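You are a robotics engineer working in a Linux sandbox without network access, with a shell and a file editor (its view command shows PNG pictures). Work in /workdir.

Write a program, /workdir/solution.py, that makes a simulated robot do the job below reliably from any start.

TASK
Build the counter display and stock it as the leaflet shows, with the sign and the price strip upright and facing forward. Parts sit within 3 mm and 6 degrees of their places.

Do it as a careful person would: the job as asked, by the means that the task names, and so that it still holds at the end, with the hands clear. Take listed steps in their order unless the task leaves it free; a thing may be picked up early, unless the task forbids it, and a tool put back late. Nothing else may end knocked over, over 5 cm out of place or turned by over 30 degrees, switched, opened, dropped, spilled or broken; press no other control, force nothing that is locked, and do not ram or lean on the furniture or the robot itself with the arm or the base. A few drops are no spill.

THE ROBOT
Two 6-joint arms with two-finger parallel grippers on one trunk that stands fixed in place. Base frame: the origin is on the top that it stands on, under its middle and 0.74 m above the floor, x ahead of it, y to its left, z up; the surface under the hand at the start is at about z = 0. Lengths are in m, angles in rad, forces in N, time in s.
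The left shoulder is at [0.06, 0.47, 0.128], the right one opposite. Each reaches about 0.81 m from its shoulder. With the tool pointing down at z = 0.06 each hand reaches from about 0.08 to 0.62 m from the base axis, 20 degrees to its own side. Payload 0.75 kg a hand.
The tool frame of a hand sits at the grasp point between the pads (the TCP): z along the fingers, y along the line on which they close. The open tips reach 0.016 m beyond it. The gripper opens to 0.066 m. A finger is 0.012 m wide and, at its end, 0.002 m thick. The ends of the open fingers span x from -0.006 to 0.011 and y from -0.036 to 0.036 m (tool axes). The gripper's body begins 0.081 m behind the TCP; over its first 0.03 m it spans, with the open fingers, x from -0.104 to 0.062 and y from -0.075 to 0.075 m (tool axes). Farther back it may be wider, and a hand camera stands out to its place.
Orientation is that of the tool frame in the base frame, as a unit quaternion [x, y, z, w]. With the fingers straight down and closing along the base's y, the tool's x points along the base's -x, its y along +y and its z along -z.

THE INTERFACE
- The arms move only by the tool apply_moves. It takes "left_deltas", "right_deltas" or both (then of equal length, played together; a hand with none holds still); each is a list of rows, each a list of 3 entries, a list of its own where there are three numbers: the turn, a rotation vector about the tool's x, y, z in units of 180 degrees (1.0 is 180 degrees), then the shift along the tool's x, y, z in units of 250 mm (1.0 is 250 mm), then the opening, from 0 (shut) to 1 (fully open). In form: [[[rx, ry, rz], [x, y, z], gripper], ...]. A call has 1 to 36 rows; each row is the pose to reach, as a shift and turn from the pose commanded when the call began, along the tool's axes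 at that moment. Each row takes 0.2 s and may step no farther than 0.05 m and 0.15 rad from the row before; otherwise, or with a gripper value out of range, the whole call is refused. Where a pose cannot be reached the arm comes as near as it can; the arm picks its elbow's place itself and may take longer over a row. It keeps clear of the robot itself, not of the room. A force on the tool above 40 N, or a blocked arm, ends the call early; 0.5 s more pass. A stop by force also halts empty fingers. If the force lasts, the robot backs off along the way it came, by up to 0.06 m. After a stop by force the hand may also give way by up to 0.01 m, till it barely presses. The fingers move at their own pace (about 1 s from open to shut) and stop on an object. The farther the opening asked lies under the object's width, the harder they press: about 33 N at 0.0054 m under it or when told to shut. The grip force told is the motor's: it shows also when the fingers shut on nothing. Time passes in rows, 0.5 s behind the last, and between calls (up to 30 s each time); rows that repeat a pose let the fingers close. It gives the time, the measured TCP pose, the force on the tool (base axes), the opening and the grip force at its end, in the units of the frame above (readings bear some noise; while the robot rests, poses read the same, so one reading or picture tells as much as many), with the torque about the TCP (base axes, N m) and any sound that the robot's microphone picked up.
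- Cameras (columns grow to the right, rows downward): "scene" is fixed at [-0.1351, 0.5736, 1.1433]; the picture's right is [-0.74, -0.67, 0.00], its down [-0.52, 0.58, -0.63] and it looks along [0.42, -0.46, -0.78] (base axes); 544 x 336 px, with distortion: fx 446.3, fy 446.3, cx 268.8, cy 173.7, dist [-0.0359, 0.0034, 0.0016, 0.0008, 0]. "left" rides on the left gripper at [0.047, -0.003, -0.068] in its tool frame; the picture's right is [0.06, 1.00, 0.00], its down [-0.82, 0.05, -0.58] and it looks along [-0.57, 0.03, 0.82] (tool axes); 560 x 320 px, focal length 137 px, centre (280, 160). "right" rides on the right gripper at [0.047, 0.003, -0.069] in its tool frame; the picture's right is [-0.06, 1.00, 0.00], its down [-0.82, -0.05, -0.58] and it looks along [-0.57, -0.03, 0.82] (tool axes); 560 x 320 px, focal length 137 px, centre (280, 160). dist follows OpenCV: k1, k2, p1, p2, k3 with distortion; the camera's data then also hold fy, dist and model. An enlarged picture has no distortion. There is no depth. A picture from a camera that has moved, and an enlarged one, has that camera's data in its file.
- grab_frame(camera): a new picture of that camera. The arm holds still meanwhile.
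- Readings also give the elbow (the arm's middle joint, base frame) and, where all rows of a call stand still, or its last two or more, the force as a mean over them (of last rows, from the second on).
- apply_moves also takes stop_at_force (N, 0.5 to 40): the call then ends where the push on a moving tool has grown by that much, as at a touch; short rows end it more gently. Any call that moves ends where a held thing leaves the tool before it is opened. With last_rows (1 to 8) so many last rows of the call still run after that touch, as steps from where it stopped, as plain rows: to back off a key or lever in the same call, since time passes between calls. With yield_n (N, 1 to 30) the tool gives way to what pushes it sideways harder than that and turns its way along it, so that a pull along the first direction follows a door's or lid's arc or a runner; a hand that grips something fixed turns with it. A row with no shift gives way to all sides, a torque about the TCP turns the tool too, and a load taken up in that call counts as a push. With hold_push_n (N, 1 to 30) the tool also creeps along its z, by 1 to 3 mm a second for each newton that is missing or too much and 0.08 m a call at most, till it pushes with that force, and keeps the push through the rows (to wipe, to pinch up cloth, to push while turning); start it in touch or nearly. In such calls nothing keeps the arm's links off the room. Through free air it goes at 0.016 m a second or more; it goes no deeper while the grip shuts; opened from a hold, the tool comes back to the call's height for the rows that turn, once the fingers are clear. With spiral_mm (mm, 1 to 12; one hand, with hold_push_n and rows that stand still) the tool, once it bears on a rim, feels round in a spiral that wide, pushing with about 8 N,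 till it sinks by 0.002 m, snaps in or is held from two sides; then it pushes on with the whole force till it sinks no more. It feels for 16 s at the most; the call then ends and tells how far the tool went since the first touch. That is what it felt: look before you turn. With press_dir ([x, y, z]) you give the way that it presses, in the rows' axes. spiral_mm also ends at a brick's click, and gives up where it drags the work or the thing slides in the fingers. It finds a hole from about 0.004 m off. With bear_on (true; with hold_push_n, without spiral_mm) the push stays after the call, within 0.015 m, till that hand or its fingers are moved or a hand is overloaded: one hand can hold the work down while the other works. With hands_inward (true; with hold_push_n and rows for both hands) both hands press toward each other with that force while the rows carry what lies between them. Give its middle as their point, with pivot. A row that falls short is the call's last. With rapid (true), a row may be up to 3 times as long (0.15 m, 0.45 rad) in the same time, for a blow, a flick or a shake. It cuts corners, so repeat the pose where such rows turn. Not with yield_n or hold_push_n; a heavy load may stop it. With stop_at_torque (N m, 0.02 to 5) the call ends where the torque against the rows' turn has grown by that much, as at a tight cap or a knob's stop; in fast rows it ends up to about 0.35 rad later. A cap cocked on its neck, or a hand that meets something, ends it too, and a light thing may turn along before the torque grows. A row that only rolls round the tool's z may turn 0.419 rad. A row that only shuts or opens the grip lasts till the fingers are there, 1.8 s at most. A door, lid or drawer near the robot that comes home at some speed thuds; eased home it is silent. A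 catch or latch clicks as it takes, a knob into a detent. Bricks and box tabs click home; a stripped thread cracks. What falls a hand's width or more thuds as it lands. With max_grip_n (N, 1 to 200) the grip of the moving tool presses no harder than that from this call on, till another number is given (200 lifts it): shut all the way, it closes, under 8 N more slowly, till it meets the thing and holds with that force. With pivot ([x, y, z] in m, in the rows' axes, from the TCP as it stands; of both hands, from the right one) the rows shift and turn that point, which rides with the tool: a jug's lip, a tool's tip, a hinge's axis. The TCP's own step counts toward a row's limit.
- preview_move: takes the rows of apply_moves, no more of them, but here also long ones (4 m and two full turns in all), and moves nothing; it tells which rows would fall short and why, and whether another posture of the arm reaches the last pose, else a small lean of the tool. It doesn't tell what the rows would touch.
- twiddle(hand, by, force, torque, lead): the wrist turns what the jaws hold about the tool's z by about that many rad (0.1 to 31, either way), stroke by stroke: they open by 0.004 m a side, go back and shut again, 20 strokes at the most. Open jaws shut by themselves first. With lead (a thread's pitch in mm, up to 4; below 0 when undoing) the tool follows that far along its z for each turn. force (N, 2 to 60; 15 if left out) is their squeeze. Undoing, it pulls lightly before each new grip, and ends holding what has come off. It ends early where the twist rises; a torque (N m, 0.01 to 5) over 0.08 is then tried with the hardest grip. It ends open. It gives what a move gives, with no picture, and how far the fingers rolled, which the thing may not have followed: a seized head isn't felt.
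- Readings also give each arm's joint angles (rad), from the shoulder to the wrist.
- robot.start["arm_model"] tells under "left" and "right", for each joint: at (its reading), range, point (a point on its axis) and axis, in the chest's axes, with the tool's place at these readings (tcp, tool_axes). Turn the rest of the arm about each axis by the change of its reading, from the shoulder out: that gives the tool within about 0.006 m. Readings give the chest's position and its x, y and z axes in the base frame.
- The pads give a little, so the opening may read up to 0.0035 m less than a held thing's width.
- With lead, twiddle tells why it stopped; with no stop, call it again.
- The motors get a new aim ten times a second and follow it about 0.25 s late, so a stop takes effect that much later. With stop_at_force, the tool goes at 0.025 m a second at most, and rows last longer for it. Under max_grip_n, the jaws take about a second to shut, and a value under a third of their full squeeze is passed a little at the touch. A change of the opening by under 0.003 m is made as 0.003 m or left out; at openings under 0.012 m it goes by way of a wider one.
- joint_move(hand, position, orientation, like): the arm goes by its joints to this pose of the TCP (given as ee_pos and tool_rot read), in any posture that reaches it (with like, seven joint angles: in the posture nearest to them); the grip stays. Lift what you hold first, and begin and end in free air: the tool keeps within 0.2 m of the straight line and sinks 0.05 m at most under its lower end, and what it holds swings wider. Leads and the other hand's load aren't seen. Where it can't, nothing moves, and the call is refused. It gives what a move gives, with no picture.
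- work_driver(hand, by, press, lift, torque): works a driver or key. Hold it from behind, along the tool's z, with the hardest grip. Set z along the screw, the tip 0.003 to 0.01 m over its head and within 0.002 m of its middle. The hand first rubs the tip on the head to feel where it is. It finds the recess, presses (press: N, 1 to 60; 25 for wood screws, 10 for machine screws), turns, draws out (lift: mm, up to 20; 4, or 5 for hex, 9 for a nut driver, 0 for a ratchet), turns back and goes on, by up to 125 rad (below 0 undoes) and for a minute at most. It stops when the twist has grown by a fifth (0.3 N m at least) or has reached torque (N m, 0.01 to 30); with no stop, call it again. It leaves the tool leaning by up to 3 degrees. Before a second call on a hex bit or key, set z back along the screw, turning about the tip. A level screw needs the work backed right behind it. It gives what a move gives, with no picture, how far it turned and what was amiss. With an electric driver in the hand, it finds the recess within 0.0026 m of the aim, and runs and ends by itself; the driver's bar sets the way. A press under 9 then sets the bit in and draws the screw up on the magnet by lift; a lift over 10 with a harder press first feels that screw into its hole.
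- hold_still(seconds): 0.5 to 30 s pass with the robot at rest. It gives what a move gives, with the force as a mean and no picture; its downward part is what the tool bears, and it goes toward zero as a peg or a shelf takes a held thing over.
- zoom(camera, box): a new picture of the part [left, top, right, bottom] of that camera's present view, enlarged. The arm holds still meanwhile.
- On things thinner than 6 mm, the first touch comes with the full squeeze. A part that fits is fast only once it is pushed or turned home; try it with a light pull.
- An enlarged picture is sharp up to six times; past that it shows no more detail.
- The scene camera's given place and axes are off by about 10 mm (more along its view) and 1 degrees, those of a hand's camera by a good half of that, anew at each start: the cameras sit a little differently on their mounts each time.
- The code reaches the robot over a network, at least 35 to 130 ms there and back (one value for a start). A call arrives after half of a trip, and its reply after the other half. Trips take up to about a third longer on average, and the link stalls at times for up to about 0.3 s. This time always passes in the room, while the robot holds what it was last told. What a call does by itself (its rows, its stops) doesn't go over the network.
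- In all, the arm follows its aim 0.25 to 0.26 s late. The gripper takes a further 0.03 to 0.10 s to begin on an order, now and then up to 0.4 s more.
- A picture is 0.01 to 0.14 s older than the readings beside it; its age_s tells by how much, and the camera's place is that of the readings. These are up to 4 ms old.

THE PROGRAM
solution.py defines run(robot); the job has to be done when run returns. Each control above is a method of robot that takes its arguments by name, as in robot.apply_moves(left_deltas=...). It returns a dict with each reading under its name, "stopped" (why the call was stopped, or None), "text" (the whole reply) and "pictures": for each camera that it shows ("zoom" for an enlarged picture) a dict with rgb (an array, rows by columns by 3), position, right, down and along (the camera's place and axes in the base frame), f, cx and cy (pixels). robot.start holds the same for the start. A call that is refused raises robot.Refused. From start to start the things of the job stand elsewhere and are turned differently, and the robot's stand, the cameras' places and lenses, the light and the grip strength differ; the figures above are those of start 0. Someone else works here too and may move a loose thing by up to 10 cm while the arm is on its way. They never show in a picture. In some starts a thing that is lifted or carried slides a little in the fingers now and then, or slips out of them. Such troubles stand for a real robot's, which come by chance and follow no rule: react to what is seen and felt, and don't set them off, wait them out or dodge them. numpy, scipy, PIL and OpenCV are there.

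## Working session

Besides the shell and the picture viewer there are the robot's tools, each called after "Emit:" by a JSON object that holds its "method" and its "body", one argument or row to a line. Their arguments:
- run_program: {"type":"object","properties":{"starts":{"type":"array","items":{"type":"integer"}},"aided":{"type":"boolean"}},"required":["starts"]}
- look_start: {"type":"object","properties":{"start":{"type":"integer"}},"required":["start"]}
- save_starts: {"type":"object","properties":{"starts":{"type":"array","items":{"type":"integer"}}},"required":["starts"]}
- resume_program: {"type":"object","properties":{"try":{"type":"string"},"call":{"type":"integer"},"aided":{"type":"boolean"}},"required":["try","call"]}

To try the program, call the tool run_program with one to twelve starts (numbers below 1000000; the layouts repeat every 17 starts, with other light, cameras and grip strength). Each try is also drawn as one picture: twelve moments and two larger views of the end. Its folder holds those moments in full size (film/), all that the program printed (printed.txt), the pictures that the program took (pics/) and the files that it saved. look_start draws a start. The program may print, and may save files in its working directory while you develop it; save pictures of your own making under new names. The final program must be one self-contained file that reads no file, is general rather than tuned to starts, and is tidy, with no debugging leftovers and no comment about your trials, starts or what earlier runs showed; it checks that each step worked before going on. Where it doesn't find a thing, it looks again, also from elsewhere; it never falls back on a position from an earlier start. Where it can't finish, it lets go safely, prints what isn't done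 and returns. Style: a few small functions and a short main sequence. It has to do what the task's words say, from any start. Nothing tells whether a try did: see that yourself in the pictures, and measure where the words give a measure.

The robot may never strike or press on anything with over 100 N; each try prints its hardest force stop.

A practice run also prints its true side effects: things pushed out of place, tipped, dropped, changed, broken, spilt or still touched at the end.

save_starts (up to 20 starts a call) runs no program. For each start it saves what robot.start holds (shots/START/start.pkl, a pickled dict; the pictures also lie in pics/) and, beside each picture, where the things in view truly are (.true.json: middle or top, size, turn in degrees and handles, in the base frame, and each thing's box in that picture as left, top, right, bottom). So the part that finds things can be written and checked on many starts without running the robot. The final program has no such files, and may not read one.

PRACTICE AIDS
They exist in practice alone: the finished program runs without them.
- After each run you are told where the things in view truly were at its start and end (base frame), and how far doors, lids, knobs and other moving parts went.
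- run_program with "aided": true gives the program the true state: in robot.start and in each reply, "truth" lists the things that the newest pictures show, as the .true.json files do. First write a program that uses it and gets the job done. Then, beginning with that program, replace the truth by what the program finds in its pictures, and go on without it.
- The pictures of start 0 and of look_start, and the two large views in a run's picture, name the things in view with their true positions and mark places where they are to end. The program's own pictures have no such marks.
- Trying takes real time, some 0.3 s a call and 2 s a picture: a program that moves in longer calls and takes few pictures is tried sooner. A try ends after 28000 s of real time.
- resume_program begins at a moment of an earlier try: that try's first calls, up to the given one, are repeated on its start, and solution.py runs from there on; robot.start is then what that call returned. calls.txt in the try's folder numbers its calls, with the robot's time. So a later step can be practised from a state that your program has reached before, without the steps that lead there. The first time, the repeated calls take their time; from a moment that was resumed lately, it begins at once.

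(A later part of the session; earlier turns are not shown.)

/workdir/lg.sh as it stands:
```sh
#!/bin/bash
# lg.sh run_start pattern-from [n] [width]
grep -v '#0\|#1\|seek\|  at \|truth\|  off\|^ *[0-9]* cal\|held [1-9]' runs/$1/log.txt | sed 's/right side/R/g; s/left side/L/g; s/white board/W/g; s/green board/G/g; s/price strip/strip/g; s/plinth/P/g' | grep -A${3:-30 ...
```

Emit:
{"method": "run_program", "body": {
  "starts": [1,4,17,20,23,24,26,28,30,37,43,44],
  "aided": true
}}

```text
start 1: the program ran to its end; ended at 2629 s after 1264 calls; force stops 0; side effects: none; picture: runs/020_start1/film.png
truly, at the start (base frame, m): stepped side middle [0.351, 0.211, 0.076], turned 0.0 degrees; stepped side middle [0.421, 0.211, 0.076], turned 0.0 degrees; blue header sign middle [0.491, 0.215, 0.047], turned -90.0 degrees; yellow price strip middle [0.291, 0.215, 0.022], turned -90.0 degrees; white step board middle [0.235, -0.365, 0.007], turned 113.0 degrees; green step board middle [0.381, -0.353, 0.007], turned -102.0 degrees; red balm jar middle [0.189, -0.093, 0.017], turned -31.0 degrees; sealed spray middle [0.475, -0.444, 0.039], turned 137.0 degrees; orange balm jar middle [0.517, 0.035, 0.017], turned 65.0 degrees; sealed spray middle [0.515, -0.029, 0.039], turned 50.0 degrees; teal balm jar middle [0.518, -0.101, 0.017], turned -139.0 degrees; sealed spray middle [0.487, -0.371, 0.039], turned -63.0 degrees; purple balm jar middle [0.488, -0.239, 0.017], turned -109.0 degrees; sealed spray middle [0.37, -0.515, 0.039], turned -171.0 degrees; display plinth middle [0.366, -0.07, 0.01], turned -90.0 degrees; spindle middle [0.486, 0.55, 0.048], turned 90.0 degrees
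truly, at the end (base frame, m): stepped side middle [0.381, -0.174, 0.078], turned -90.0 degrees; stepped side middle [0.381, 0.036, 0.078], turned -90.0 degrees; blue header sign middle [0.431, -0.071, 0.153], turned -90.0 degrees; yellow price strip middle [0.305, -0.069, 0.024], turned -90.0 degrees; white step board middle [0.346, -0.068, 0.049], turned -90.0 degrees; green step board middle [0.396, -0.069, 0.089], turned 90.0 degrees; red balm jar middle [0.346, 0.006, 0.064], turned 51.0 degrees; sealed spray middle [0.396, -0.093, 0.126], turned -79.0 degrees; orange balm jar middle [0.347, -0.043, 0.064], turned -38.0 degrees; sealed spray middle [0.395, 0.006, 0.126], turned -90.0 degrees; teal balm jar middle [0.518, -0.101, 0.017], turned -139.0 degrees; sealed spray middle [0.396, -0.044, 0.126], turned 70.0 degrees; purple balm jar middle [0.347, -0.143, 0.064], turned -169.0 degrees; sealed spray middle [0.396, -0.144, 0.126], turned 18.0 degrees; green crossbar middle [0.386, 0.58, 0.008], turned -86.0 degrees; spindle middle [0.486, 0.55, 0.048], turned 90.0 degrees
Trouble: the right arm was stopped: stopped in row 8 (right hand): the held thing left the tool; the commanded pose is now the measured one
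Trouble: the left arm was stopped: out of reach
Trouble: the left arm was stopped: out of reach
Trouble: the left arm was stopped: out of reach
Trouble: the left arm was stopped: out of reach
Trouble: neither arm can take the teal jar to its place
Trouble: neither arm can take the teal jar to its place
Trouble: neither arm can take the teal jar to its place
Trouble: neither arm can take the teal jar to its place
Trouble: neither arm can take the teal jar to its place
Trouble: neither arm can take the teal jar to its place
Trouble: the purple jar is not where it was
Not done: the teal jar is not in its place.

start 4: the program ran to its end; ended at 1346 s after 707 calls; force stops 0; side effects: none; picture: runs/020_start4/film.png
truly, at the start (base frame, m): stepped side middle [0.351, 0.211, 0.076], turned 0.0 degrees; stepped side middle [0.421, 0.211, 0.076], turned 0.0 degrees; blue header sign middle [0.491, 0.215, 0.047], turned -90.0 degrees; yellow price strip middle [0.291, 0.215, 0.022], turned -90.0 degrees; white step board middle [0.22, -0.371, 0.007], turned 118.0 degrees; green step board middle [0.35, -0.351, 0.007], turned -89.0 degrees; red balm jar middle [0.497, -0.102, 0.017], turned 94.0 degrees; sealed spray middle [0.461, -0.315, 0.039], turned -71.0 degrees; orange balm jar middle [0.561, 0.075, 0.017], turned -52.0 degrees; sealed spray middle [0.162, -0.171, 0.039], turned 55.0 degrees; teal balm jar middle [0.476, -0.538, 0.017], turned 114.0 degrees; sealed spray middle [0.465, -0.372, 0.039], turned 14.0 degrees; purple balm jar middle [0.487, -0.237, 0.017], turned 168.0 degrees; sealed spray middle [0.479, -0.428, 0.039], turned -142.0 degrees; display plinth middle [0.366, -0.07, 0.01], turned -90.0 degrees; display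 leaflet middle [0.631, -0.42, 0.133], turned -91.0 degrees
truly, at the end (base frame, m): stepped side middle [0.378, -0.173, 0.078], turned -90.0 degrees; stepped side middle [0.378, 0.037, 0.078], turned -90.0 degrees; blue header sign middle [0.428, -0.069, 0.153], turned -90.0 degrees; yellow price strip middle [0.303, -0.069, 0.024], turned -90.0 degrees; white step board middle [0.343, -0.068, 0.049], turned -90.0 degrees; green step board middle [0.393, -0.068, 0.089], turned -90.0 degrees; red balm jar middle [0.343, 0.008, 0.064], turned -25.0 degrees; sealed spray middle [0.394, -0.043, 0.126], turned -12.0 degrees; orange balm jar middle [0.344, -0.043, 0.064], turned 8.0 degrees; sealed spray middle [0.394, 0.007, 0.126], turned -156.0 degrees; teal balm jar middle [0.344, -0.092, 0.064], turned -135.0 degrees; sealed spray middle [0.394, -0.093, 0.126], turned 148.0 degrees; purple balm jar middle [0.344, -0.143, 0.064], turned 118.0 degrees; sealed spray middle [0.394, -0.143, 0.126], turned -22.0 degrees; green crossbar middle [0.386, 0.58, 0.008], turned -86.0 degrees; white plunger middle [0.296, 0.67, 0.018], turned 90.0 degrees

start 17: the program ran to its end; ended at 2392 s after 1129 calls; force stops 0; side effects: none; picture: runs/020_start17/film.png
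truly, at the start (base frame, m): stepped side middle [0.351, 0.211, 0.076], turned 0.0 degrees; stepped side middle [0.421, 0.211, 0.076], turned 0.0 degrees; blue header sign middle [0.491, 0.215, 0.047], turned -90.0 degrees; yellow price strip middle [0.291, 0.215, 0.022], turned -90.0 degrees; white step board middle [0.275, -0.361, 0.007], turned -90.0 degrees; green step board middle [0.356, -0.357, 0.007], turned -86.0 degrees; red balm jar middle [0.52, -0.027, 0.017], turned -156.0 degrees; sealed spray middle [0.597, -0.049, 0.039], turned 31.0 degrees; orange balm jar middle [0.089, -0.102, 0.017], turned 78.0 degrees; sealed spray middle [0.508, -0.115, 0.039], turned -76.0 degrees; teal balm jar middle [0.452, -0.467, 0.017], turned -98.0 degrees; sealed spray middle [0.461, -0.55, 0.039], turned -166.0 degrees; purple balm jar middle [0.468, -0.284, 0.017], turned -47.0 degrees; sealed spray middle [0.184, -0.191, 0.039], turned -44.0 degrees; display plinth middle [0.366, -0.07, 0.01], turned -90.0 degrees; display leaflet middle [0.647, -0.365, 0.133], turned -89.0 degrees
truly, at the end (base frame, m): stepped side middle [0.382, -0.174, 0.078], turned -89.0 degrees; stepped side middle [0.381, 0.036, 0.078], turned -89.0 degrees; blue header sign middle [0.431, -0.069, 0.153], turned -89.0 degrees; yellow price strip middle [0.305, -0.071, 0.024], turned -89.0 degrees; white step board middle [0.346, -0.069, 0.049], turned 91.0 degrees; green step board middle [0.396, -0.069, 0.089], turned 91.0 degrees; red balm jar middle [0.345, 0.005, 0.064], turned -79.0 degrees; sealed spray middle [0.397, -0.043, 0.126], turned 59.0 degrees; orange balm jar middle [0.347, -0.044, 0.064], turned -105.0 degrees; sealed spray middle [0.508, -0.115, 0.039], turned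 -76.0 degrees; teal balm jar middle [0.348, -0.093, 0.064], turned 37.0 degrees; sealed spray middle [0.398, -0.144, 0.126], turned -69.0 degrees; purple balm jar middle [0.348, -0.144, 0.064], turned -70.0 degrees; sealed spray middle [0.396, 0.006, 0.126], turned 85.0 degrees; green crossbar middle [0.386, 0.58, 0.008], turned -86.0 degrees; white plunger middle [0.296, 0.67, 0.018], turned 90.0 degrees
Trouble: neither arm can take the spray to its place
Trouble: neither arm can take the spray to its place
Trouble: neither arm can take the spray to its place
Trouble: neither arm can take the spray to its place
Trouble: neither arm can take the spray to its place
Trouble: neither arm can take the spray to its place
Not done: the spray is not in its place.

start 20: the program ran to its end; ended at 1587 s after 728 calls; force stops 0; side effects: none; picture: runs/020_start20/film.png
truly, at the start (base frame, m): stepped side middle [0.251, 0.361, 0.076], turned 0.0 degrees; stepped side middle [0.321, 0.361, 0.076], turned 0.0 degrees; blue header sign middle [0.391, 0.365, 0.047], turned -90.0 degrees; yellow price strip middle [0.191, 0.365, 0.022], turned -90.0 degrees; white step board middle [0.04, -0.195, 0.007], turned 101.0 degrees; green step board middle [0.256, -0.2, 0.007], turned -88.0 degrees; red balm jar middle [0.389, -0.008, 0.017], turned 35.0 degrees; sealed spray middle [0.396, 0.182, 0.039], turned -56.0 degrees; orange balm jar middle [0.409, 0.061, 0.017], turned 157.0 degrees; sealed spray middle [0.149, -0.137, 0.039], turned 172.0 degrees; teal balm jar middle [0.376, -0.287, 0.017], turned -30.0 degrees; sealed spray middle [0.381, -0.391, 0.039], turned -71.0 degrees; purple balm jar middle [0.249, -0.374, 0.017], turned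 -151.0 degrees; sealed spray middle [0.171, -0.214, 0.039], turned -34.0 degrees; display plinth middle [0.266, 0.08, 0.01], turned -90.0 degrees; display leaflet middle [0.533, -0.223, 0.133], turned -90.0 degrees
truly, at the end (base frame, m): stepped side middle [0.276, -0.025, 0.078], turned -90.0 degrees; stepped side middle [0.276, 0.186, 0.078], turned -90.0 degrees; blue header sign middle [0.326, 0.081, 0.153], turned -90.0 degrees; yellow price strip middle [0.202, 0.08, 0.024], turned -90.0 degrees; white step board middle [-0.04, -0.188, 0.007], turned 101.0 degrees; green step board middle [0.289, 0.081, 0.089], turned -90.0 degrees; red balm jar middle [0.389, -0.008, 0.017], turned 35.0 degrees; sealed spray middle [0.289, 0.156, 0.126], turned 87.0 degrees; orange balm jar middle [0.409, 0.061, 0.017], turned 157.0 degrees; sealed spray middle [0.288, 0.107, 0.126], turned 45.0 degrees; teal balm jar middle [0.376, -0.287, 0.017], turned -30.0 degrees; sealed spray middle [0.288, 0.007, 0.126], turned 71.0 degrees; purple balm jar middle [0.249, -0.374, 0.017], turned -151.0 degrees; sealed spray middle [0.289, 0.057, 0.126], turned -160.0 degrees; blue coupling middle [0.261, -0.612, 0.008], turned 90.0 degrees; spindle middle [0.386, 0.7, 0.048], turned 90.0 degrees
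Trouble: the white board is not where it was
Trouble: neither arm can take the white board to its place
Trouble: neither arm can take the white board to its place
Trouble: neither arm can take the white board to its place
Trouble: neither arm can take the white board to its place
Trouble: neither arm can take the white board to its place
Not done: the white board is not in its place.
Not done: the red jar is not in its place.
Not done: the orange jar is not in its place.
Not done: the teal jar is not in its place.
Not done: the purple jar is not in its place.

start 23: the program ran to its end; ended at 519 s after 264 calls; force stops 0; side effects: none; picture: runs/020_start23/film.png
truly, at the start (base frame, m): stepped side middle [0.301, 0.261, 0.076], turned 0.0 degrees; stepped side middle [0.371, 0.261, 0.076], turned 0.0 degrees; blue header sign middle [0.441, 0.265, 0.047], turned -90.0 degrees; yellow price strip middle [0.241, 0.265, 0.022], turned -90.0 degrees; white step board middle [0.217, -0.313, 0.007], turned -84.0 degrees; green step board middle [0.299, -0.329, 0.007], turned -91.0 degrees; red balm jar middle [0.137, -0.053, 0.017], turned 162.0 degrees; orange balm jar middle [0.058, -0.214, 0.017], turned -100.0 degrees; sealed spray middle [0.538, -0.096, 0.039], turned 143.0 degrees; teal balm jar middle [0.435, -0.134, 0.017], turned 154.0 degrees; sealed spray middle [0.356, -0.347, 0.039], turned -4.0 degrees; purple balm jar middle [0.383, -0.248, 0.017], turned -169.0 degrees; sealed spray middle [0.362, -0.437, 0.039], turned 20.0 degrees; display plinth middle [0.316, -0.02, 0.01], turned -90.0 degrees; display leaflet middle [0.593, -0.349, 0.133], turned -91.0 degrees
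truly, at the end (base frame, m): stepped side middle [0.301, 0.261, 0.076], turned 0.0 degrees; stepped side middle [0.371, 0.261, 0.076], turned 0.0 degrees; blue header sign middle [0.441, 0.265, 0.047], turned -90.0 degrees; yellow price strip middle [0.241, 0.265, 0.022], turned -90.0 degrees; white step board middle [0.217, -0.313, 0.007], turned -84.0 degrees; green step board middle [0.299, -0.329, 0.007], turned -91.0 degrees; red balm jar middle [0.137, -0.053, 0.017], turned 162.0 degrees; sealed spray middle [0.465, 0.024, 0.039], turned -104.0 degrees; orange balm jar middle [0.058, -0.214, 0.017], turned -100.0 degrees; sealed spray middle [0.128, -0.308, 0.039], turned 14.0 degrees; teal balm jar middle [0.435, -0.134, 0.017], turned 154.0 degrees; sealed spray middle [0.356, -0.347, 0.039], turned -4.0 degrees; purple balm jar middle [0.383, -0.248, 0.017], turned -169.0 degrees; sealed spray middle [0.362, -0.437, 0.039], turned 20.0 degrees; spindle middle [0.436, 0.6, 0.048], turned 90.0 degrees; green crossbar middle [0.336, 0.63, 0.008], turned -86.0 degrees
Trouble: the spray does not go in
Not done: the right side is not in its place.
Not done: the left side is not in its place.
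Not done: the white board is not in its place.
Not done: the green board is not in its place.
Not done: the price strip is not in its place.
Not done: the sign is not in its place.
Not done: the spray is not in its place.
Not done: the spray is not in its place.
Not done: the spray is not in its place.
Not done: the spray is not in its place.
Not done: the red jar is not in its place.
Not done: the orange jar is not in its place.
Not done: the teal jar is not in its place.
Not done: the purple jar is not in its place.

start 24: the program ran to its end; ended at 1532 s after 833 calls; force stops 0; side effects: none; picture: runs/020_start24/film.png
truly, at the start (base frame, m): stepped side middle [0.351, 0.311, 0.076], turned 0.0 degrees; stepped side middle [0.421, 0.311, 0.076], turned 0.0 degrees; blue header sign middle [0.491, 0.315, 0.047], turned -90.0 degrees; yellow price strip middle [0.291, 0.315, 0.022], turned -90.0 degrees; white step board middle [0.137, -0.221, 0.007], turned 65.0 degrees; green step board middle [0.374, -0.309, 0.007], turned -88.0 degrees; red balm jar middle [0.528, -0.024, 0.017], turned 6.0 degrees; sealed spray middle [0.577, 0.051, 0.039], turned -166.0 degrees; orange balm jar middle [0.506, 0.109, 0.017], turned 113.0 degrees; sealed spray middle [0.442, -0.227, 0.039], turned -39.0 degrees; teal balm jar middle [0.455, -0.342, 0.017], turned 174.0 degrees; sealed spray middle [0.156, -0.025, 0.039], turned -103.0 degrees; purple balm jar middle [0.489, -0.166, 0.017], turned -21.0 degrees; sealed spray middle [0.455, -0.287, 0.039], turned -20.0 degrees; display plinth middle [0.366, 0.03, 0.01], turned -90.0 degrees
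truly, at the end (base frame, m): stepped side middle [0.379, -0.074, 0.078], turned -90.0 degrees; stepped side middle [0.379, 0.136, 0.078], turned -90.0 degrees; blue header sign middle [0.428, 0.029, 0.153], turned -90.0 degrees; yellow price strip middle [0.303, 0.03, 0.024], turned -90.0 degrees; white step board middle [0.344, 0.031, 0.049], turned -90.0 degrees; green step board middle [0.393, 0.031, 0.089], turned -90.0 degrees; red balm jar middle [0.344, 0.107, 0.064], turned -14.0 degrees; sealed spray middle [0.393, 0.055, 0.126], turned -67.0 degrees; orange balm jar middle [0.344, 0.056, 0.064], turned -125.0 degrees; sealed spray middle [0.394, 0.005, 0.126], turned 21.0 degrees; teal balm jar middle [0.344, 0.007, 0.064], turned -45.0 degrees; sealed spray middle [0.393, 0.105, 0.126], turned -3.0 degrees; purple balm jar middle [0.344, -0.043, 0.064], turned -60.0 degrees; sealed spray middle [0.394, -0.045, 0.126], turned 131.0 degrees; spindle middle [0.486, 0.65, 0.048], turned 90.0 degrees; blue coupling middle [0.361, -0.662, 0.008], turned 90.0 degrees
Trouble: the orange jar is not where it was

start 26: the program ran to its end; ended at 347 s after 140 calls; force stops 0; side effects: none; picture: runs/020_start26/film.png
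truly, at the start (base frame, m): stepped side middle [0.351, 0.261, 0.076], turned 0.0 degrees; stepped side middle [0.421, 0.261, 0.076], turned 0.0 degrees; blue header sign middle [0.491, 0.265, 0.047], turned -90.0 degrees; yellow price strip middle [0.291, 0.265, 0.022], turned -90.0 degrees; white step board middle [0.161, -0.248, 0.007], turned -81.0 degrees; green step board middle [0.349, -0.309, 0.007], turned -88.0 degrees; red balm jar middle [0.431, -0.349, 0.017], turned 49.0 degrees; sealed spray middle [0.235, 0.108, 0.039], turned 70.0 degrees; orange balm jar middle [0.483, -0.084, 0.017], turned -64.0 degrees; sealed spray middle [0.253, -0.195, 0.039], turned -110.0 degrees; teal balm jar middle [0.428, -0.265, 0.017], turned -175.0 degrees; sealed spray middle [0.583, -0.048, 0.039], turned 111.0 degrees; purple balm jar middle [0.495, 0.043, 0.017], turned 90.0 degrees; sealed spray middle [0.495, -0.266, 0.039], turned 52.0 degrees; display plinth middle [0.366, -0.02, 0.01], turned -90.0 degrees
truly, at the end (base frame, m): stepped side middle [0.351, 0.261, 0.076], turned 0.0 degrees; stepped side middle [0.421, 0.261, 0.076], turned 0.0 degrees; blue header sign middle [0.491, 0.265, 0.047], turned -90.0 degrees; yellow price strip middle [0.291, 0.265, 0.022], turned -90.0 degrees; white step board middle [0.161, -0.248, 0.007], turned -81.0 degrees; green step board middle [0.349, -0.309, 0.007], turned -88.0 degrees; red balm jar middle [0.431, -0.349, 0.017], turned 49.0 degrees; sealed spray middle [0.235, 0.108, 0.039], turned 70.0 degrees; orange balm jar middle [0.253, -0.456, 0.017], turned 97.0 degrees; sealed spray middle [0.253, -0.195, 0.039], turned -110.0 degrees; teal balm jar middle [0.428, -0.265, 0.017], turned -175.0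 degrees; sealed spray middle [0.583, -0.048, 0.039], turned 111.0 degrees; purple balm jar middle [0.495, 0.043, 0.017], turned 90.0 degrees; sealed spray middle [0.495, -0.266, 0.039], turned 52.0 degrees; green crossbar middle [0.386, 0.63, 0.008], turned -86.0 degrees; spindle middle [0.486, 0.6, 0.048], turned 90.0 degrees
Trouble: the left arm finds no place to look from
Not done: the right side is not in its place.
Not done: the left side is not in its place.
Not done: the white board is not in its place.
Not done: the green board is not in its place.
Not done: the price strip is not in its place.
Not done: the sign is not in its place.
Not done: the spray is not in its place.
Not done: the spray is not in its place.
Not done: the spray is not in its place.
Not done: the spray is not in its place.
Not done: the red jar is not in its place.
Not done: the orange jar is not in its place.
Not done: the teal jar is not in its place.
Not done: the purple jar is not in its place.

start 28: the program ran to its end; ended at 1352 s after 736 calls; force stops 0; side effects: none; picture: runs/020_start28/film.png
truly, at the start (base frame, m): stepped side middle [0.301, 0.361, 0.076], turned 0.0 degrees; stepped side middle [0.371, 0.361, 0.076], turned 0.0 degrees; blue header sign middle [0.441, 0.365, 0.047], turned -90.0 degrees; yellow price strip middle [0.241, 0.365, 0.022], turned -90.0 degrees; white step board middle [0.138, -0.184, 0.007], turned -127.0 degrees; green step board middle [0.306, -0.2, 0.007], turned -88.0 degrees; red balm jar middle [0.405, -0.127, 0.017], turned 107.0 degrees; sealed spray middle [0.376, -0.206, 0.039], turned -143.0 degrees; orange balm jar middle [0.101, 0.066, 0.017], turned 148.0 degrees; sealed spray middle [0.509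, 0.174, 0.039], turned 100.0 degrees; teal balm jar middle [0.377, -0.28, 0.017], turned 174.0 degrees; sealed spray middle [0.473, 0.105, 0.039], turned -152.0 degrees; purple balm jar middle [0.215, -0.348, 0.017], turned -74.0 degrees; sealed spray middle [0.43, -0.245, 0.039], turned 89.0 degrees; display plinth middle [0.316, 0.08, 0.01], turned -90.0 degrees; display leaflet middle [0.559, -0.206, 0.133], turned -90.0 degrees
truly, at the end (base frame, m): stepped side middle [0.329, -0.026, 0.078], turned -90.0 degrees; stepped side middle [0.328, 0.184, 0.078], turned -90.0 degrees; blue header sign middle [0.378, 0.081, 0.153], turned -90.0 degrees; yellow price strip middle [0.253, 0.078, 0.024], turned -90.0 degrees; white step board middle [0.293, 0.08, 0.049], turned 90.0 degrees; green step board middle [0.343, 0.079, 0.089], turned 90.0 degrees; red balm jar middle [0.294, 0.155, 0.064], turned 130.0 degrees; sealed spray middle [0.344, 0.054, 0.126], turned -72.0 degrees; orange balm jar middle [0.294, 0.105, 0.064], turned -69.0 degrees; sealed spray middle [0.344, 0.155, 0.126], turned -176.0 degrees; teal balm jar middle [0.294, 0.054, 0.064], turned -53.0 degrees; sealed spray middle [0.343, 0.105, 0.126], turned -9.0 degrees; purple balm jar middle [0.295, 0.005, 0.064], turned 134.0 degrees; sealed spray middle [0.344, 0.004, 0.126], turned -157.0 degrees; blue coupling middle [0.311, -0.612, 0.008], turned 90.0 degrees; spindle middle [0.436, 0.7, 0.048], turned 90.0 degrees
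Trouble: the purple jar is not where it was

start 30: the program ran to its end; ended at 1745 s after 965 calls; force stops 0; side effects: none; picture: runs/020_start30/film.png
truly, at the start (base frame, m): stepped side middle [0.301, 0.261, 0.076], turned 0.0 degrees; stepped side middle [0.371, 0.261, 0.076], turned 0.0 degrees; blue header sign middle [0.441, 0.265, 0.047], turned -90.0 degrees; yellow price strip middle [0.241, 0.265, 0.022], turned -90.0 degrees; white step board middle [0.224, -0.284, 0.007], turned -93.0 degrees; green step board middle [0.307, -0.345, 0.007], turned -91.0 degrees; red balm jar middle [0.08, -0.274, 0.017], turned -157.0 degrees; sealed spray middle [0.574, 0.037, 0.039], turned 55.0 degrees; orange balm jar middle [0.448, 0.026, 0.017], turned 4.0 degrees; sealed spray middle [0.443, -0.234, 0.039], turned -64.0 degrees; teal balm jar middle [0.434, -0.488, 0.017], turned 33.0 degrees; sealed spray middle [0.462, 0.099, 0.039], turned -90.0 degrees; purple balm jar middle [0.455, -0.173, 0.017], turned -83.0 degrees; sealed spray middle [0.4, -0.414, 0.039], turned -135.0 degrees; display plinth middle [0.316, -0.02, 0.01], turned -90.0 degrees; display leaflet middle [0.593, -0.339, 0.133], turned -89.0 degrees
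truly, at the end (base frame, m): stepped side middle [0.329, -0.125, 0.078], turned -90.0 degrees; stepped side middle [0.329, 0.085, 0.078], turned -90.0 degrees; blue header sign middle [0.379, -0.02, 0.153], turned -90.0 degrees; yellow price strip middle [0.254, -0.02, 0.024], turned -90.0 degrees; white step board middle [0.294, -0.02, 0.049], turned 90.0 degrees; green step board middle [0.344, -0.019, 0.089], turned 90.0 degrees; red balm jar middle [0.295, 0.056, 0.064], turned 57.0 degrees; sealed spray middle [0.345, 0.006, 0.126], turned 149.0 degrees; orange balm jar middle [0.294, 0.005, 0.064], turned 140.0 degrees; sealed spray middle [0.345, -0.044, 0.126], turned -119.0 degrees; teal balm jar middle [0.295, -0.045, 0.064], turned 161.0 degrees; sealed spray middle [0.345, 0.055, 0.126], turned 3.0 degrees; purple balm jar middle [0.295, -0.094, 0.064], turned -120.0 degrees; sealed spray middle [0.345, -0.095, 0.126], turned 18.0 degrees; spindle middle [0.436, 0.6, 0.048], turned 90.0 degrees; green crossbar middle [0.336, 0.63, 0.008], turned -86.0 degrees
Trouble: the left side does not go in
Trouble: the orange jar or the display is not where it should be

start 37: the program ran to its end; ended at 1729 s after 871 calls; force stops 0; side effects: none; picture: runs/020_start37/film.png
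truly, at the start (base frame, m): stepped side middle [0.251, 0.361, 0.076], turned 0.0 degrees; stepped side middle [0.321, 0.361, 0.076], turned 0.0 degrees; blue header sign middle [0.391, 0.365, 0.047], turned -90.0 degrees; yellow price strip middle [0.191, 0.365, 0.022], turned -90.0 degrees; white step board middle [0.04, -0.195, 0.007], turned 101.0 degrees; green step board middle [0.256, -0.2, 0.007], turned -88.0 degrees; red balm jar middle [0.389, -0.008, 0.017], turned 35.0 degrees; sealed spray middle [0.396, 0.182, 0.039], turned -56.0 degrees; orange balm jar middle [0.409, 0.061, 0.017], turned 157.0 degrees; sealed spray middle [0.149, -0.137, 0.039], turned 172.0 degrees; teal balm jar middle [0.376, -0.287, 0.017], turned -30.0 degrees; sealed spray middle [0.381, -0.391, 0.039], turned -71.0 degrees; purple balm jar middle [0.249, -0.374, 0.017], turned -151.0 degrees; sealed spray middle [0.171, -0.214, 0.039], turned -34.0 degrees; display plinth middle [0.266, 0.08, 0.01], turned -90.0 degrees; display leaflet middle [0.533, -0.223, 0.133], turned -90.0 degrees
truly, at the end (base frame, m): stepped side middle [0.277, -0.025, 0.078], turned -90.0 degrees; stepped side middle [0.278, 0.184, 0.078], turned -90.0 degrees; blue header sign middle [0.328, 0.08, 0.153], turned -90.0 degrees; yellow price strip middle [0.203, 0.079, 0.024], turned -90.0 degrees; white step board middle [0.243, 0.079, 0.049], turned 90.0 degrees; green step board middle [0.292, 0.079, 0.089], turned -90.0 degrees; red balm jar middle [0.242, 0.153, 0.064], turned 71.0 degrees; sealed spray middle [0.293, 0.154, 0.126], turned 87.0 degrees; orange balm jar middle [0.243, 0.103, 0.064], turned -51.0 degrees; sealed spray middle [0.294, 0.104, 0.126], turned 36.0 degrees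; teal balm jar middle [0.243, 0.054, 0.064], turned 111.0 degrees; sealed spray middle [0.293, 0.004, 0.126], turned 61.0 degrees; purple balm jar middle [0.243, 0.004, 0.064], turned 60.0 degrees; sealed spray middle [0.294, 0.054, 0.126], turned -170.0 degrees; blue coupling middle [0.261, -0.612, 0.008], turned 90.0 degrees; spindle middle [0.386, 0.7, 0.048], turned 90.0 degrees
Trouble: the right arm was stopped: out of reach
Trouble: the right arm was stopped: out of reach
Trouble: the right arm was stopped: out of reach
Trouble: the right arm was stopped: out of reach
Trouble: the right arm was stopped: out of reach
Trouble: the right arm was stopped: out of reach
Trouble: the right arm was stopped: out of reach
Trouble: the right arm was stopped: out of reach

start 43: the program ran to its end; ended at 1334 s after 732 calls; force stops 0; side effects: none; picture: runs/020_start43/film.png
truly, at the start (base frame, m): stepped side middle [0.351, 0.261, 0.076], turned 0.0 degrees; stepped side middle [0.421, 0.261, 0.076], turned 0.0 degrees; blue header sign middle [0.491, 0.265, 0.047], turned -90.0 degrees; yellow price strip middle [0.291, 0.265, 0.022], turned -90.0 degrees; white step board middle [0.161, -0.248, 0.007], turned -81.0 degrees; green step board middle [0.349, -0.309, 0.007], turned -88.0 degrees; red balm jar middle [0.431, -0.349, 0.017], turned 49.0 degrees; sealed spray middle [0.235, 0.108, 0.039], turned 70.0 degrees; orange balm jar middle [0.483, -0.084, 0.017], turned -64.0 degrees; sealed spray middle [0.253, -0.195, 0.039], turned -111.0 degrees; teal balm jar middle [0.428, -0.265, 0.017], turned -175.0 degrees; sealed spray middle [0.583, -0.048, 0.039], turned 110.0 degrees; purple balm jar middle [0.495, 0.043,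 0.017], turned 90.0 degrees; sealed spray middle [0.495, -0.266, 0.039], turned 52.0 degrees; display plinth middle [0.366, -0.02, 0.01], turned -90.0 degrees
truly, at the end (base frame, m): stepped side middle [0.378, -0.124, 0.078], turned -90.0 degrees; stepped side middle [0.378, 0.086, 0.078], turned -90.0 degrees; blue header sign middle [0.428, -0.02, 0.153], turned -90.0 degrees; yellow price strip middle [0.302, -0.02, 0.024], turned -90.0 degrees; white step board middle [0.342, -0.019, 0.049], turned -90.0 degrees; green step board middle [0.392, -0.019, 0.089], turned -90.0 degrees; red balm jar middle [0.343, 0.057, 0.064], turned -165.0 degrees; sealed spray middle [0.393, 0.055, 0.126], turned -163.0 degrees; orange balm jar middle [0.343, 0.007, 0.064], turned -67.0 degrees; sealed spray middle [0.393, -0.044, 0.126], turned 16.0 degrees; teal balm jar middle [0.343, -0.043, 0.064], turned -139.0 degrees; sealed spray middle [0.393, 0.006, 0.126], turned -162.0 degrees; purple balm jar middle [0.342, -0.093, 0.064], turned -163.0 degrees; sealed spray middle [0.393, -0.093, 0.126], turned 108.0 degrees; green crossbar middle [0.386, 0.63, 0.008], turned -86.0 degrees; spindle middle [0.486, 0.6, 0.048], turned 90.0 degrees

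start 44: the program ran to its end; ended at 1418 s after 711 calls; force stops 0; side effects: none; picture: runs/020_start44/film.png
truly, at the start (base frame, m): stepped side middle [0.301, 0.261, 0.076], turned 0.0 degrees; stepped side middle [0.371, 0.261, 0.076], turned 0.0 degrees; blue header sign middle [0.441, 0.265, 0.047], turned -90.0 degrees; yellow price strip middle [0.241, 0.265, 0.022], turned -90.0 degrees; white step board middle [0.07, -0.284, 0.007], turned 129.0 degrees; green step board middle [0.286, -0.331, 0.007], turned -94.0 degrees; red balm jar middle [0.365, -0.34, 0.017], turned -98.0 degrees; sealed spray middle [0.452, 0.063, 0.039], turned 11.0 degrees; orange balm jar middle [0.124, -0.015, 0.017], turned -15.0 degrees; sealed spray middle [0.515, -0.054, 0.039], turned -19.0 degrees; teal balm jar middle [0.32, -0.504, 0.017], turned -33.0 degrees; sealed spray middle [0.182, -0.05, 0.039], turned -101.0 degrees; purple balm jar middle [0.445, -0.155, 0.017], turned 60.0 degrees; sealed spray middle [0.418, -0.224, 0.039], turned -84.0 degrees; display plinth middle [0.316, -0.02, 0.01], turned -90.0 degrees; display leaflet middle [0.597, -0.347, 0.133], turned -90.0 degrees
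truly, at the end (base frame, m): stepped side middle [0.329, -0.126, 0.078], turned -90.0 degrees; stepped side middle [0.328, 0.084, 0.078], turned -90.0 degrees; blue header sign middle [0.378, -0.022, 0.153], turned -90.0 degrees; yellow price strip middle [0.253, -0.021, 0.024], turned -90.0 degrees; white step board middle [0.293, -0.021, 0.049], turned -90.0 degrees; green step board middle [0.343, -0.021, 0.089], turned 90.0 degrees; red balm jar middle [0.294, 0.054, 0.064], turned 92.0 degrees; sealed spray middle [0.344, 0.054, 0.126], turned 92.0 degrees; orange balm jar middle [0.294, 0.004, 0.064], turned -115.0 degrees; sealed spray middle [0.344, -0.046, 0.126], turned 52.0 degrees; teal balm jar middle [0.294, -0.046, 0.064], turned 168.0 degrees; sealed spray middle [0.344, 0.004, 0.126], turned 179.0 degrees; purple balm jar middle [0.294, -0.096, 0.064], turned -4.0 degrees; sealed spray middle [0.344, -0.096, 0.126], turned -133.0 degrees; spindle middle [0.436, 0.6, 0.048], turned 90.0 degrees; green crossbar middle [0.336, 0.63, 0.008], turned -86.0 degrees
```

```bash
cd /workdir; for s in 1 17; do echo "--- $s"; grep "==\|Trouble\|leaflet\|EXP\|stand\|stood\|^ *[0-9]* !" runs/020_start$s/log.txt | cut -c1-170 | head -75; done
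```

```text
--- 1
 246   leaflet [ 0.185 -0.29 ]
 254 == purple jar right 0.18 direct 0.18 tilt -20 [ 0.  0. 25.] None
 261 == teal jar right 2.37 direct 2.37 tilt -20 [ 0.  0. 25.] None
 268 == orange jar left 1.46 direct 1.46 tilt 40 [ 0.  0. 25.] None
 277 == red jar left 0.16 direct 0.16 tilt -20 [ 0.  0. 25.] None
 284 == spray right 0.39 direct 0.39 tilt -30 [ 0.  0. 28.] None
 289 == spray right 0.33 direct 0.33 tilt -30 [ 0.  0. 28.] None
 293 == spray right 0.33 direct 0.33 tilt -30 [ 0.  0. 28.] None
 299 == spray right 1.32 direct inf tilt -30 [ 0.  0. 28.] [ 0.14  -0.023 -0.   ]
 332 stand spray 0.22 [ 0.206 -0.02   0.037] [8.7 0.1 1.5 | 0.2 -18.0 0.0]
 339 stood [-2.1 -0.4 -0.4 | -0.1 0.4 0.3]
 342 EXP after [8.8 1.0 1.3 | 1.9 -17.8 0.3]
 345 stand spray 0.36 [ 0.22  -0.025  0.035] [-0.1 1.0 0.0 | 2.0 0.2 -0.0]
 351 stood [-1.5 -0.5 -2.4 | -0.1 0.3 0.3]
 353 EXP after [-0.1 0.9 -0.1 | 1.7 0.3 -0.0]
 397 == right side right 1.25 direct 1.25 tilt 65 [-3.  0. 50.] None
 421 stand right side 0.19 [0.238 0.054 0.056] [-15.3 0.4 1.4 | 0.4 18.5 -0.1]
 431 stood [4.7 -4.1 12.7 | -0.5 -1.8 -0.6]
 435 EXP after [-13.2 0.2 2.3 | 0.3 16.7 0.1]
 437 stand right side 0.18 [0.186 0.046 0.055] [1.1 0.3 0.1 | 0.3 -1.3 0.1]
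 443 stood [0.7 -0.7 0.8 | -0.1 -0.3 -0.1]
 448 EXP after [0.7 0.1 1.6 | 0.3 0.2 -0.5]
 491 == left side left 0.04 direct 0.04 tilt -15 [ 8.  0. 60.] None
 554 == white board right 0.42 direct 0.42 tilt 0 [ 0.  0. 10.] None
 572 stand white board 0.69 [ 0.262 -0.351  0.019] [0.0 -3.3 0.4 | -18.2 -0.1 0.0]
 580 stood [-0.5 -1.4 -0.8 | -0.3 0.2 0.1]
 584 EXP after [0.2 -0.9 0.7 | 0.6 -0.4 -0.0]
 587 stand white board 0.57 [ 0.287 -0.413  0.02 ] [0.1 3.2 0.2 | 18.6 -0.4 -0.1]
 594 stood [-0.7 0.7 -1.4 | 0.1 0.2 -0.1]
 596 EXP after [0.2 0.1 2.1 | -0.0 -0.3 -0.2]
 628 == green board right 0.4 direct 0.4 tilt 0 [ 0.  0. 10.] None
 644 stand green board 0.88 [ 0.369 -0.368  0.018] [-0.1 -3.0 0.7 | -18.0 0.4 -0.0]
 647 ! [] [ 0.438 -0.029  2.    -0.105  1.329 -0.948] [ 0.496  0.061  2.049 -0.149  1.256 -0.812]
 647 Trouble: the right arm was stopped: stopped in row 8 (right hand): the held thing left the tool; the commanded pose is now the measured one
 722   leaflet [ 0.181 -0.289]
 723 == green board right 0.42 direct 0.42 tilt 0 [ 0.  0. 10.] None
 783 == price strip left 1.1 direct 1.1 tilt -20 [ 0.  0. 34.] None
 795 stand price strip 0.21 [0.211 0.051 0.044] [0.1 10.3 2.0 | 17.5 -0.2 0.3]
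 801 stood [1.5 -0.3 -0.6 | -0.5 -0.1 -0.0]
 803 EXP after [-0.4 2.9 -2.2 | 1.7 0.2 0.5]
 804 stand price strip 0.29 [0.246 0.027 0.045] [-0.1 -10.2 1.0 | -16.3 0.2 0.5]
 809 stood [-0.2 -0.0 -3.2 | -0.1 -0.3 -0.2]
 811 EXP after [-0.4 2.8 -1.7 | 0.7 -0.0 0.3]
 868 == sign left 0.77 direct 0.77 tilt -50 [ 0. 25. 76.] None
 882 stand sign 0.34 [ 0.267 -0.066  0.079] [0.4 23.3 -4.4 | 17.8 -0.3 0.2]
 893 stood [1.9 -1.5 1.9 | -0.7 -0.1 0.4]
 896 EXP after [-0.6 -1.2 4.7 | -0.4 0.0 0.3]
 897 stand sign 0.27 [ 0.164 -0.113  0.076] [0.1 -21.3 11.8 | -18.4 0.1 0.3]
 904 stood [2.1 -3.1 2.1 | -0.6 -0.4 0.2]
 906 EXP after [-0.6 -0.2 5.3 | 0.4 0.0 0.2]
 952 == spray left 0.16 direct 0.16 tilt -30 [ 0.  0. 28.] None
1013 == spray right 0.27 direct 0.27 tilt -30 [ 0.  0. 28.] None
1105 == spray right 0.36 direct 0.36 tilt -30 [ 0.  0. 28.] None
1181 == spray right 0.36 direct 0.36 tilt -30 [ 0.  0. 28.] None
1336 == red jar left 0.16 direct 0.16 tilt -30 [ 0.  0. 25.] None
1360 stand red jar 0.14 [0.192 0.043 0.036] [8.9 -0.1 0.9 | -0.2 -18.7 -0.1]
1365 stood [-1.5 -5.0 4.8 | -1.1 0.6 0.3]
1367 EXP after [1.3 0.3 -2.3 | -0.3 -6.8 0.0]
1368 stand red jar 0.1 [ 0.169 -0.033  0.034] [-5.3 -0.1 0.9 | -0.3 11.2 0.1]
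1375 stood [-0.0 -3.2 0.8 | -0.8 0.4 0.4]
1377 EXP after [-1.3 0.4 -2.4 | -0.1 -0.7 -0.0]
1426 == orange jar left 1.68 direct 1.68 tilt 40 [ 0.  0. 25.] None
1453 ! ["row 5 (row 5: the arm would meet the robot's body; short by 0.005 m and 0.017 rad)"] [ 1.337  0.687  1.105 -0.878  1.281  1.592] [ 1.344  0.704  1.065 -0.901  1.
1453 Trouble: the left arm was stopped: out of reach
1454 ! ["row 3 (row 3: the arm would meet the robot's body; short by 0.006 m and 0.0 rad)"] [ 1.338  0.691  1.062 -0.875  1.311  1.564] [ 1.339  0.611  0.938 -0.84   1.40
1454 Trouble: the left arm was stopped: out of reach
1520   leaflet [ 0.182 -0.286]
1536 ! ["row 6 (row 6: the arm would meet the robot's body; short by 0.006 m and 0.035 rad)"] [ 1.339  0.685  1.096 -0.867  1.284  1.583] [ 1.344  0.71   1.052 -0.899  1.
1536 Trouble: the left arm was stopped: out of reach
1538 ! ["row 4 (row 4: the arm would meet the robot's body; short by 0.004 m and 0.0 rad)"] [ 1.339  0.687  1.047 -0.867  1.323  1.539] [ 1.341  0.612  0.925 -0.83   1.41
1538 Trouble: the left arm was stopped: out of reach
1587   leaflet [ 0.171 -0.284]
1588 stand orange jar 0.5 [ 0.239 -0.164  0.04 ] [-4.1 -0.4 -0.7 | -0.8 7.9 0.1]
1597 stood [2.0 2.2 2.2 | 0.4 -0.8 0.0]
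1600 == orange jar right 0.31 direct 0.31 tilt -40 [ 0.  0. 25.] None
--- 17
 269   leaflet [ 0.183 -0.299]
 278 == purple jar right 0.16 direct 0.16 tilt -20 [ 0.  0. 25.] None
 286 == teal jar right 0.29 direct 0.29 tilt -40 [ 0.  0. 25.] None
 293 == orange jar right 0.29 direct 0.29 tilt -40 [ 0.  0. 25.] None
 300 == red jar left 1.49 direct 1.49 tilt 50 [ 0.  0. 25.] None
 307 == spray right 0.34 direct 0.34 tilt -30 [ 0.  0. 28.] None
 311 == spray right 2.12 direct 2.12 tilt -20 [ 0.  0. 28.] None
 319 == spray right 2.74 direct 3.04 tilt 40 [ 0.  0. 28.] [0.163 0.064 0.   ]
 381 == spray right 0.16 direct 0.16 tilt -30 [ 0.  0. 28.] None
 381 == right side right 1.37 direct 1.37 tilt 60 [-3.  0. 50.] None
 436 == left side left 0.04 direct 0.04 tilt -15 [ 8.  0. 60.] None
 494 == white board right 0.16 direct 0.16 tilt 0 [ 0.  0. 10.] None
 556 == green board right 0.18 direct 0.18 tilt 0 [ 0.  0. 10.] None
 617 == price strip left 1.5 direct 1.5 tilt -20 [ 0.  0. 34.] None
 677 == sign left 0.69 direct 0.69 tilt -50 [ 0. 25. 76.] None
 730 == spray right 0.16 direct 0.16 tilt -30 [ 0.  0. 28.] None
 806 == spray right 0.32 direct 0.32 tilt -30 [ 0.  0. 28.] None
 985 Trouble: neither arm can take the spray to its place
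1001    truth display leaflet [0.647, -0.365, 0.133] -89.0 0 [0.0, 0.265]
1085   leaflet [ 0.181 -0.3  ]
1171 Trouble: neither arm can take the spray to its place
1267   leaflet [ 0.181 -0.296]
1368 Trouble: neither arm can take the spray to its place
1453   leaflet [ 0.181 -0.299]
1498 Trouble: neither arm can take the spray to its place
1572   leaflet [ 0.18  -0.299]
1610 Trouble: neither arm can take the spray to its place
1675   leaflet [ 0.18  -0.299]
1714 Trouble: neither arm can take the spray to its place
1787   leaflet [ 0.18  -0.295]
1788 == spray right 0.41 direct 0.41 tilt -30 [ 0.  0. 28.] None
1848 == red jar left 1.63 direct 1.63 tilt 50 [ 0.  0. 25.] None
1913 == orange jar right 0.31 direct 0.31 tilt -40 [ 0.  0. 25.] None
2089 == teal jar right 0.26 direct 0.26 tilt -30 [ 0.  0. 25.] None
2236 == purple jar right 0.18 direct 0.18 tilt -20 [ 0.  0. 25.] None
```

```bash
cd /workdir && ./lg.sh 020_start23 "== spray.*\] \[" 60 130 | grep -v "held 0" | head -40; echo; grep -B8 -A3 "no place to look" runs/020_start26/log.txt | cut -c1-170; echo;  grep -B3 "out of reach" runs/020_start37/log.txt | grep -v truth| cut -c1-250
```

```text
 322 == spray right 2.19 direct 5.32 tilt -30 [ 0.  0. 28.] [0.132 0.096 0.001]
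 348 pick look 0.87 [0.8 1.1 -0.4 | -0.0 -0.0 -0.0]
 350 pick look 0.91 [0.2 0.0 -0.4 | -0.0 -0.0 -0.0]
 351 pick look 0.76 [-0.0 0.1 -0.3 | 0.0 -0.0 0.0]
 352 grip 0.029 [-1.7 1.6 2.2 | -0.2 0.0 0.2]
 377 heights 20.8 21.0 [-3.5 0.4 20.9 | -0.1 0.4 0.2]
 379 peck [0.5 0.3 -0.2 | -0.1 -0.1 0.0] [0.9 0.1 -5.7 | 0.2 -0.1 0.2]
 383 heights 2.4 2.5 [-0.1 0.4 2.4 | 0.1 0.1 -0.0]
 388 heights 2.5 2.6 [-0.3 0.3 2.5 | -0.1 0.3 -0.2]
 393 peck [0.8 0.7 0.5 | 0.0 -0.0 0.1] [-0.6 1.5 -0.1 | 0.2 0.3 -0.1]
 395 peck [0.8 -0.6 -0.2 | -0.3 -0.2 0.1] [-1.6 1.1 -0.4 | 0.2 0.4 -0.2]
 398 peck [-1.0 0.1 2.1 | -0.1 0.0 0.1] [-1.7 1.5 -0.3 | 0.1 0.4 0.2]
 400 heights 2.6 2.8 [-2.1 1.3 2.7 | 0.0 0.4 0.3]
 403 peck [0.3 1.7 2.2 | 0.3 0.1 0.1] [-1.1 1.9 -0.5 | 0.4 0.7 -0.4]
 408 peck [-0.7 1.1 3.4 | 0.2 0.0 0.1] [-3.0 1.7 -0.4 | 0.3 0.7 -0.2]
 410 peck [-1.3 -1.1 2.4 | -0.1 0.1 0.1] [-1.2 -0.5 -0.1 | 0.1 0.3 0.2]
 413 heights 2.8 3.0 [-1.9 -0.5 2.9 | 0.2 0.5 0.3]
 415 peck [-0.3 0.0 -0.7 | -0.2 0.1 -0.2] [-0.1 2.2 -0.3 | 0.2 0.1 0.1]
 418 peck [-0.1 1.0 1.6 | 0.3 -0.4 0.1] [-0.9 0.6 -0.7 | 0.3 0.1 0.2]
 421 peck [0.5 0.0 4.2 | 0.0 -0.1 -0.1] [-0.3 1.0 -0.5 | 0.4 0.4 0.0]
 423 heights 2.4 2.6 [-0.8 0.7 2.5 | 0.4 0.2 -0.1]
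 428 peck [0.6 -0.2 3.6 | 0.1 -0.1 -0.1] [-0.5 1.0 -0.5 | 0.3 0.4 -0.2]
 430 peck [-1.4 0.2 5.4 | 0.5 0.1 0.1] [-3.3 -0.9 -0.3 | 0.3 0.4 0.0]
 432 peck [-0.2 1.5 2.5 | -0.1 -0.1 0.3] [-0.9 2.5 -0.5 | 0.1 0.5 -0.3]
 435 heights 2.1 2.3 [-1.6 2.3 2.2 | -0.2 0.6 -0.5]
 440 peck [0.8 0.4 4.2 | 0.4 -0.1 0.5] [-0.9 0.4 -0.7 | 0.4 0.3 0.3]
 442 peck [0.9 0.9 1.8 | -0.0 0.0 0.1] [-0.2 2.0 -0.4 | 0.3 0.4 -0.1]
 445 peck [0.6 -0.9 2.1 | -0.0 -0.3 0.3] [-1.0 -1.2 -0.6 | 0.2 0.1 0.1]
 448 heights 2.2 2.4 [-1.6 -1.2 2.3 | 0.2 0.2 0.2]
 450 peck [1.1 -0.9 -0.1 | -0.1 -0.2 -0.1] [0.1 0.9 -0.4 | 0.2 -0.1 0.1]
 453 peck [-0.3 2.4 4.2 | 0.2 0.3 -0.0] [0.8 1.7 -0.4 | 0.3 0.3 -0.2]
 455 peck [1.2 1.1 2.9 | 0.3 -0.0 -0.1] [-2.6 4.4 -0.4 | 0.9 0.1 0.0]
 458 heights 2.2 2.6 [-3.2 4.3 2.4 | 0.9 0.1 -0.1]
 463 peck [1.0 -0.7 3.1 | -0.1 -0.1 0.5] [1.4 0.3 -0.5 | -0.2 0.2 0.1]
 466 peck [-0.8 2.3 4.1 | 0.2 0.1 -0.0] [-1.0 1.2 -0.5 | 0.2 0.1 0.3]
 469 peck [0.6 -0.8 2.4 | 0.2 -0.1 0.1] [-0.7 -1.3 -0.5 | 0.1 0.2 -0.0]
 472 heights 2.3 2.4 [-1.3 -1.5 2.4 | 0.0 0.3 0.1]
 475 peck [-0.7 -0.7 -0.4 | -0.2 -0.1 0.1] [-2.5 0.5 -0.5 | 0.1 0.5 -0.2]
 479 peck [-0.1 -0.8 2.8 | 0.1 0.0 0.0] [0.3 -0.5 -0.2 | 0.1 0.3 0.1]
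 483 peck [-1.4 0.7 4.3 | 0.2 0.1 0.1] [-1.0 0.2 -0.2 | 0.2 0.2 0.1]

 302 pick look 0.03 [1.3 8.5 0.0 | -0.0 -0.0 -0.0]
 303 pick look 0.05 [1.2 -4.5 -0.0 | 0.0 -0.0 0.0]
 303       #003pick
 303 grip 0.035 [0.8 0.7 1.8 | 0.3 0.2 -0.0]
 306   held 0 [-1.7 0.0 1.4 | 0.1 -1.7 -0.1] orange jar 0.82 
 306       #004fit
 320   held 0 [0.1 0.0 -0.2 | -0.0 -0.3 -0.0] orange jar 0.66 
 320       #005fit
 321 Trouble: the left arm finds no place to look from
 327    truth stepped side [0.351, 0.261, 0.076] 0.0 0 [0.005, 0.148]
 327    truth stepped side [0.421, 0.261, 0.076] 0.0 0 [0.005, 0.148]
 327    truth blue header sign [0.491, 0.265, 0.047] -90.0 0 [0.004, 0.089]

1354   held 0 [-0.1 -0.4 0.0 | 0.0 1.0 -0.0] teal jar 0.70 
1354       #119fit
1366 ! ["row 9 (row 9: the arm would meet the robot's body; short by 0.005 m and 0.087 rad)"] [ 1.337  0.555  1.183 -0.279  1.215 -2.173] [ 1.346  0.586  1.121 -0.312  1.276 -2.09 ]
1366 Trouble: the right arm was stopped: out of reach
1369 ! ["row 1 (row 1: the arm would meet the robot's body; short by 0.009 m and 0.017 rad)"] [ 1.339  0.558  1.172 -0.283  1.225 -2.168] [ 1.342  0.492  1.002 -0.263  1.4   -2.223]
1369 Trouble: the right arm was stopped: out of reach
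--
1416   at purple jar (array([-0.017, -0.454,  0.018]), 'up 1.00')
1416   leaflet [ 0.169 -0.304]
1437 ! ["row 23 (row 23: the arm would meet the robot's body; short by 0.017 m and 0.052 rad)"] [ 1.337  0.515  1.229 -0.278  1.253 -2.152] [ 1.346  0.575  1.138 -0.312  1.268 -2.085]
1437 Trouble: the right arm was stopped: out of reach
1441 ! ["row 5 (row 5: the arm would meet the robot's body; short by 0.011 m and 0.0 rad)"] [ 1.34   0.518  1.14  -0.272  1.345 -2.169] [ 1.342  0.455  1.045 -0.261  1.439 -2.204]
1441 Trouble: the right arm was stopped: out of reach
--
1500   held 0 [-0.2 -0.4 0.0 | 0.0 1.3 0.0] teal jar 0.81 
1500       #125fit
1510 ! ["row 7 (row 7: the arm would meet the robot's body; short by 0.006 m and 0.035 rad)"] [ 1.338  0.581  1.127 -0.283  1.302 -2.082] [ 1.345  0.581  1.14  -0.302  1.272 -2.1  ]
1510 Trouble: the right arm was stopped: out of reach
1513 ! ["row 4 (row 4: the arm would meet the robot's body; short by 0.006 m and 0.0 rad)"] [ 1.339  0.583  1.079 -0.283  1.361 -2.11 ] [ 1.342  0.567  0.938 -0.268  1.488 -2.142]
1513 Trouble: the right arm was stopped: out of reach
--
1571   held 0 [0.5 0.0 -1.9 | 0.0 -1.0 -0.0] teal jar 0.92 
1571       #127fit
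1572 ! ["row 5 (row 5: the arm would meet the robot's body; short by 0.007 m and 0.017 rad)"] [ 1.339  0.594  1.161 -0.279  1.262 -2.105] [ 1.346  0.589  1.192 -0.328  1.211 -2.067]
1572 Trouble: the right arm was stopped: out of reach
1576 ! ["row 5 (row 5: the arm would meet the robot's body; short by 0.009 m and 0.0 rad)"] [ 1.339  0.595  1.089 -0.269  1.35  -2.126] [ 1.343  0.522  0.99  -0.262  1.441 -2.158]
1576 Trouble: the right arm was stopped: out of reach
```

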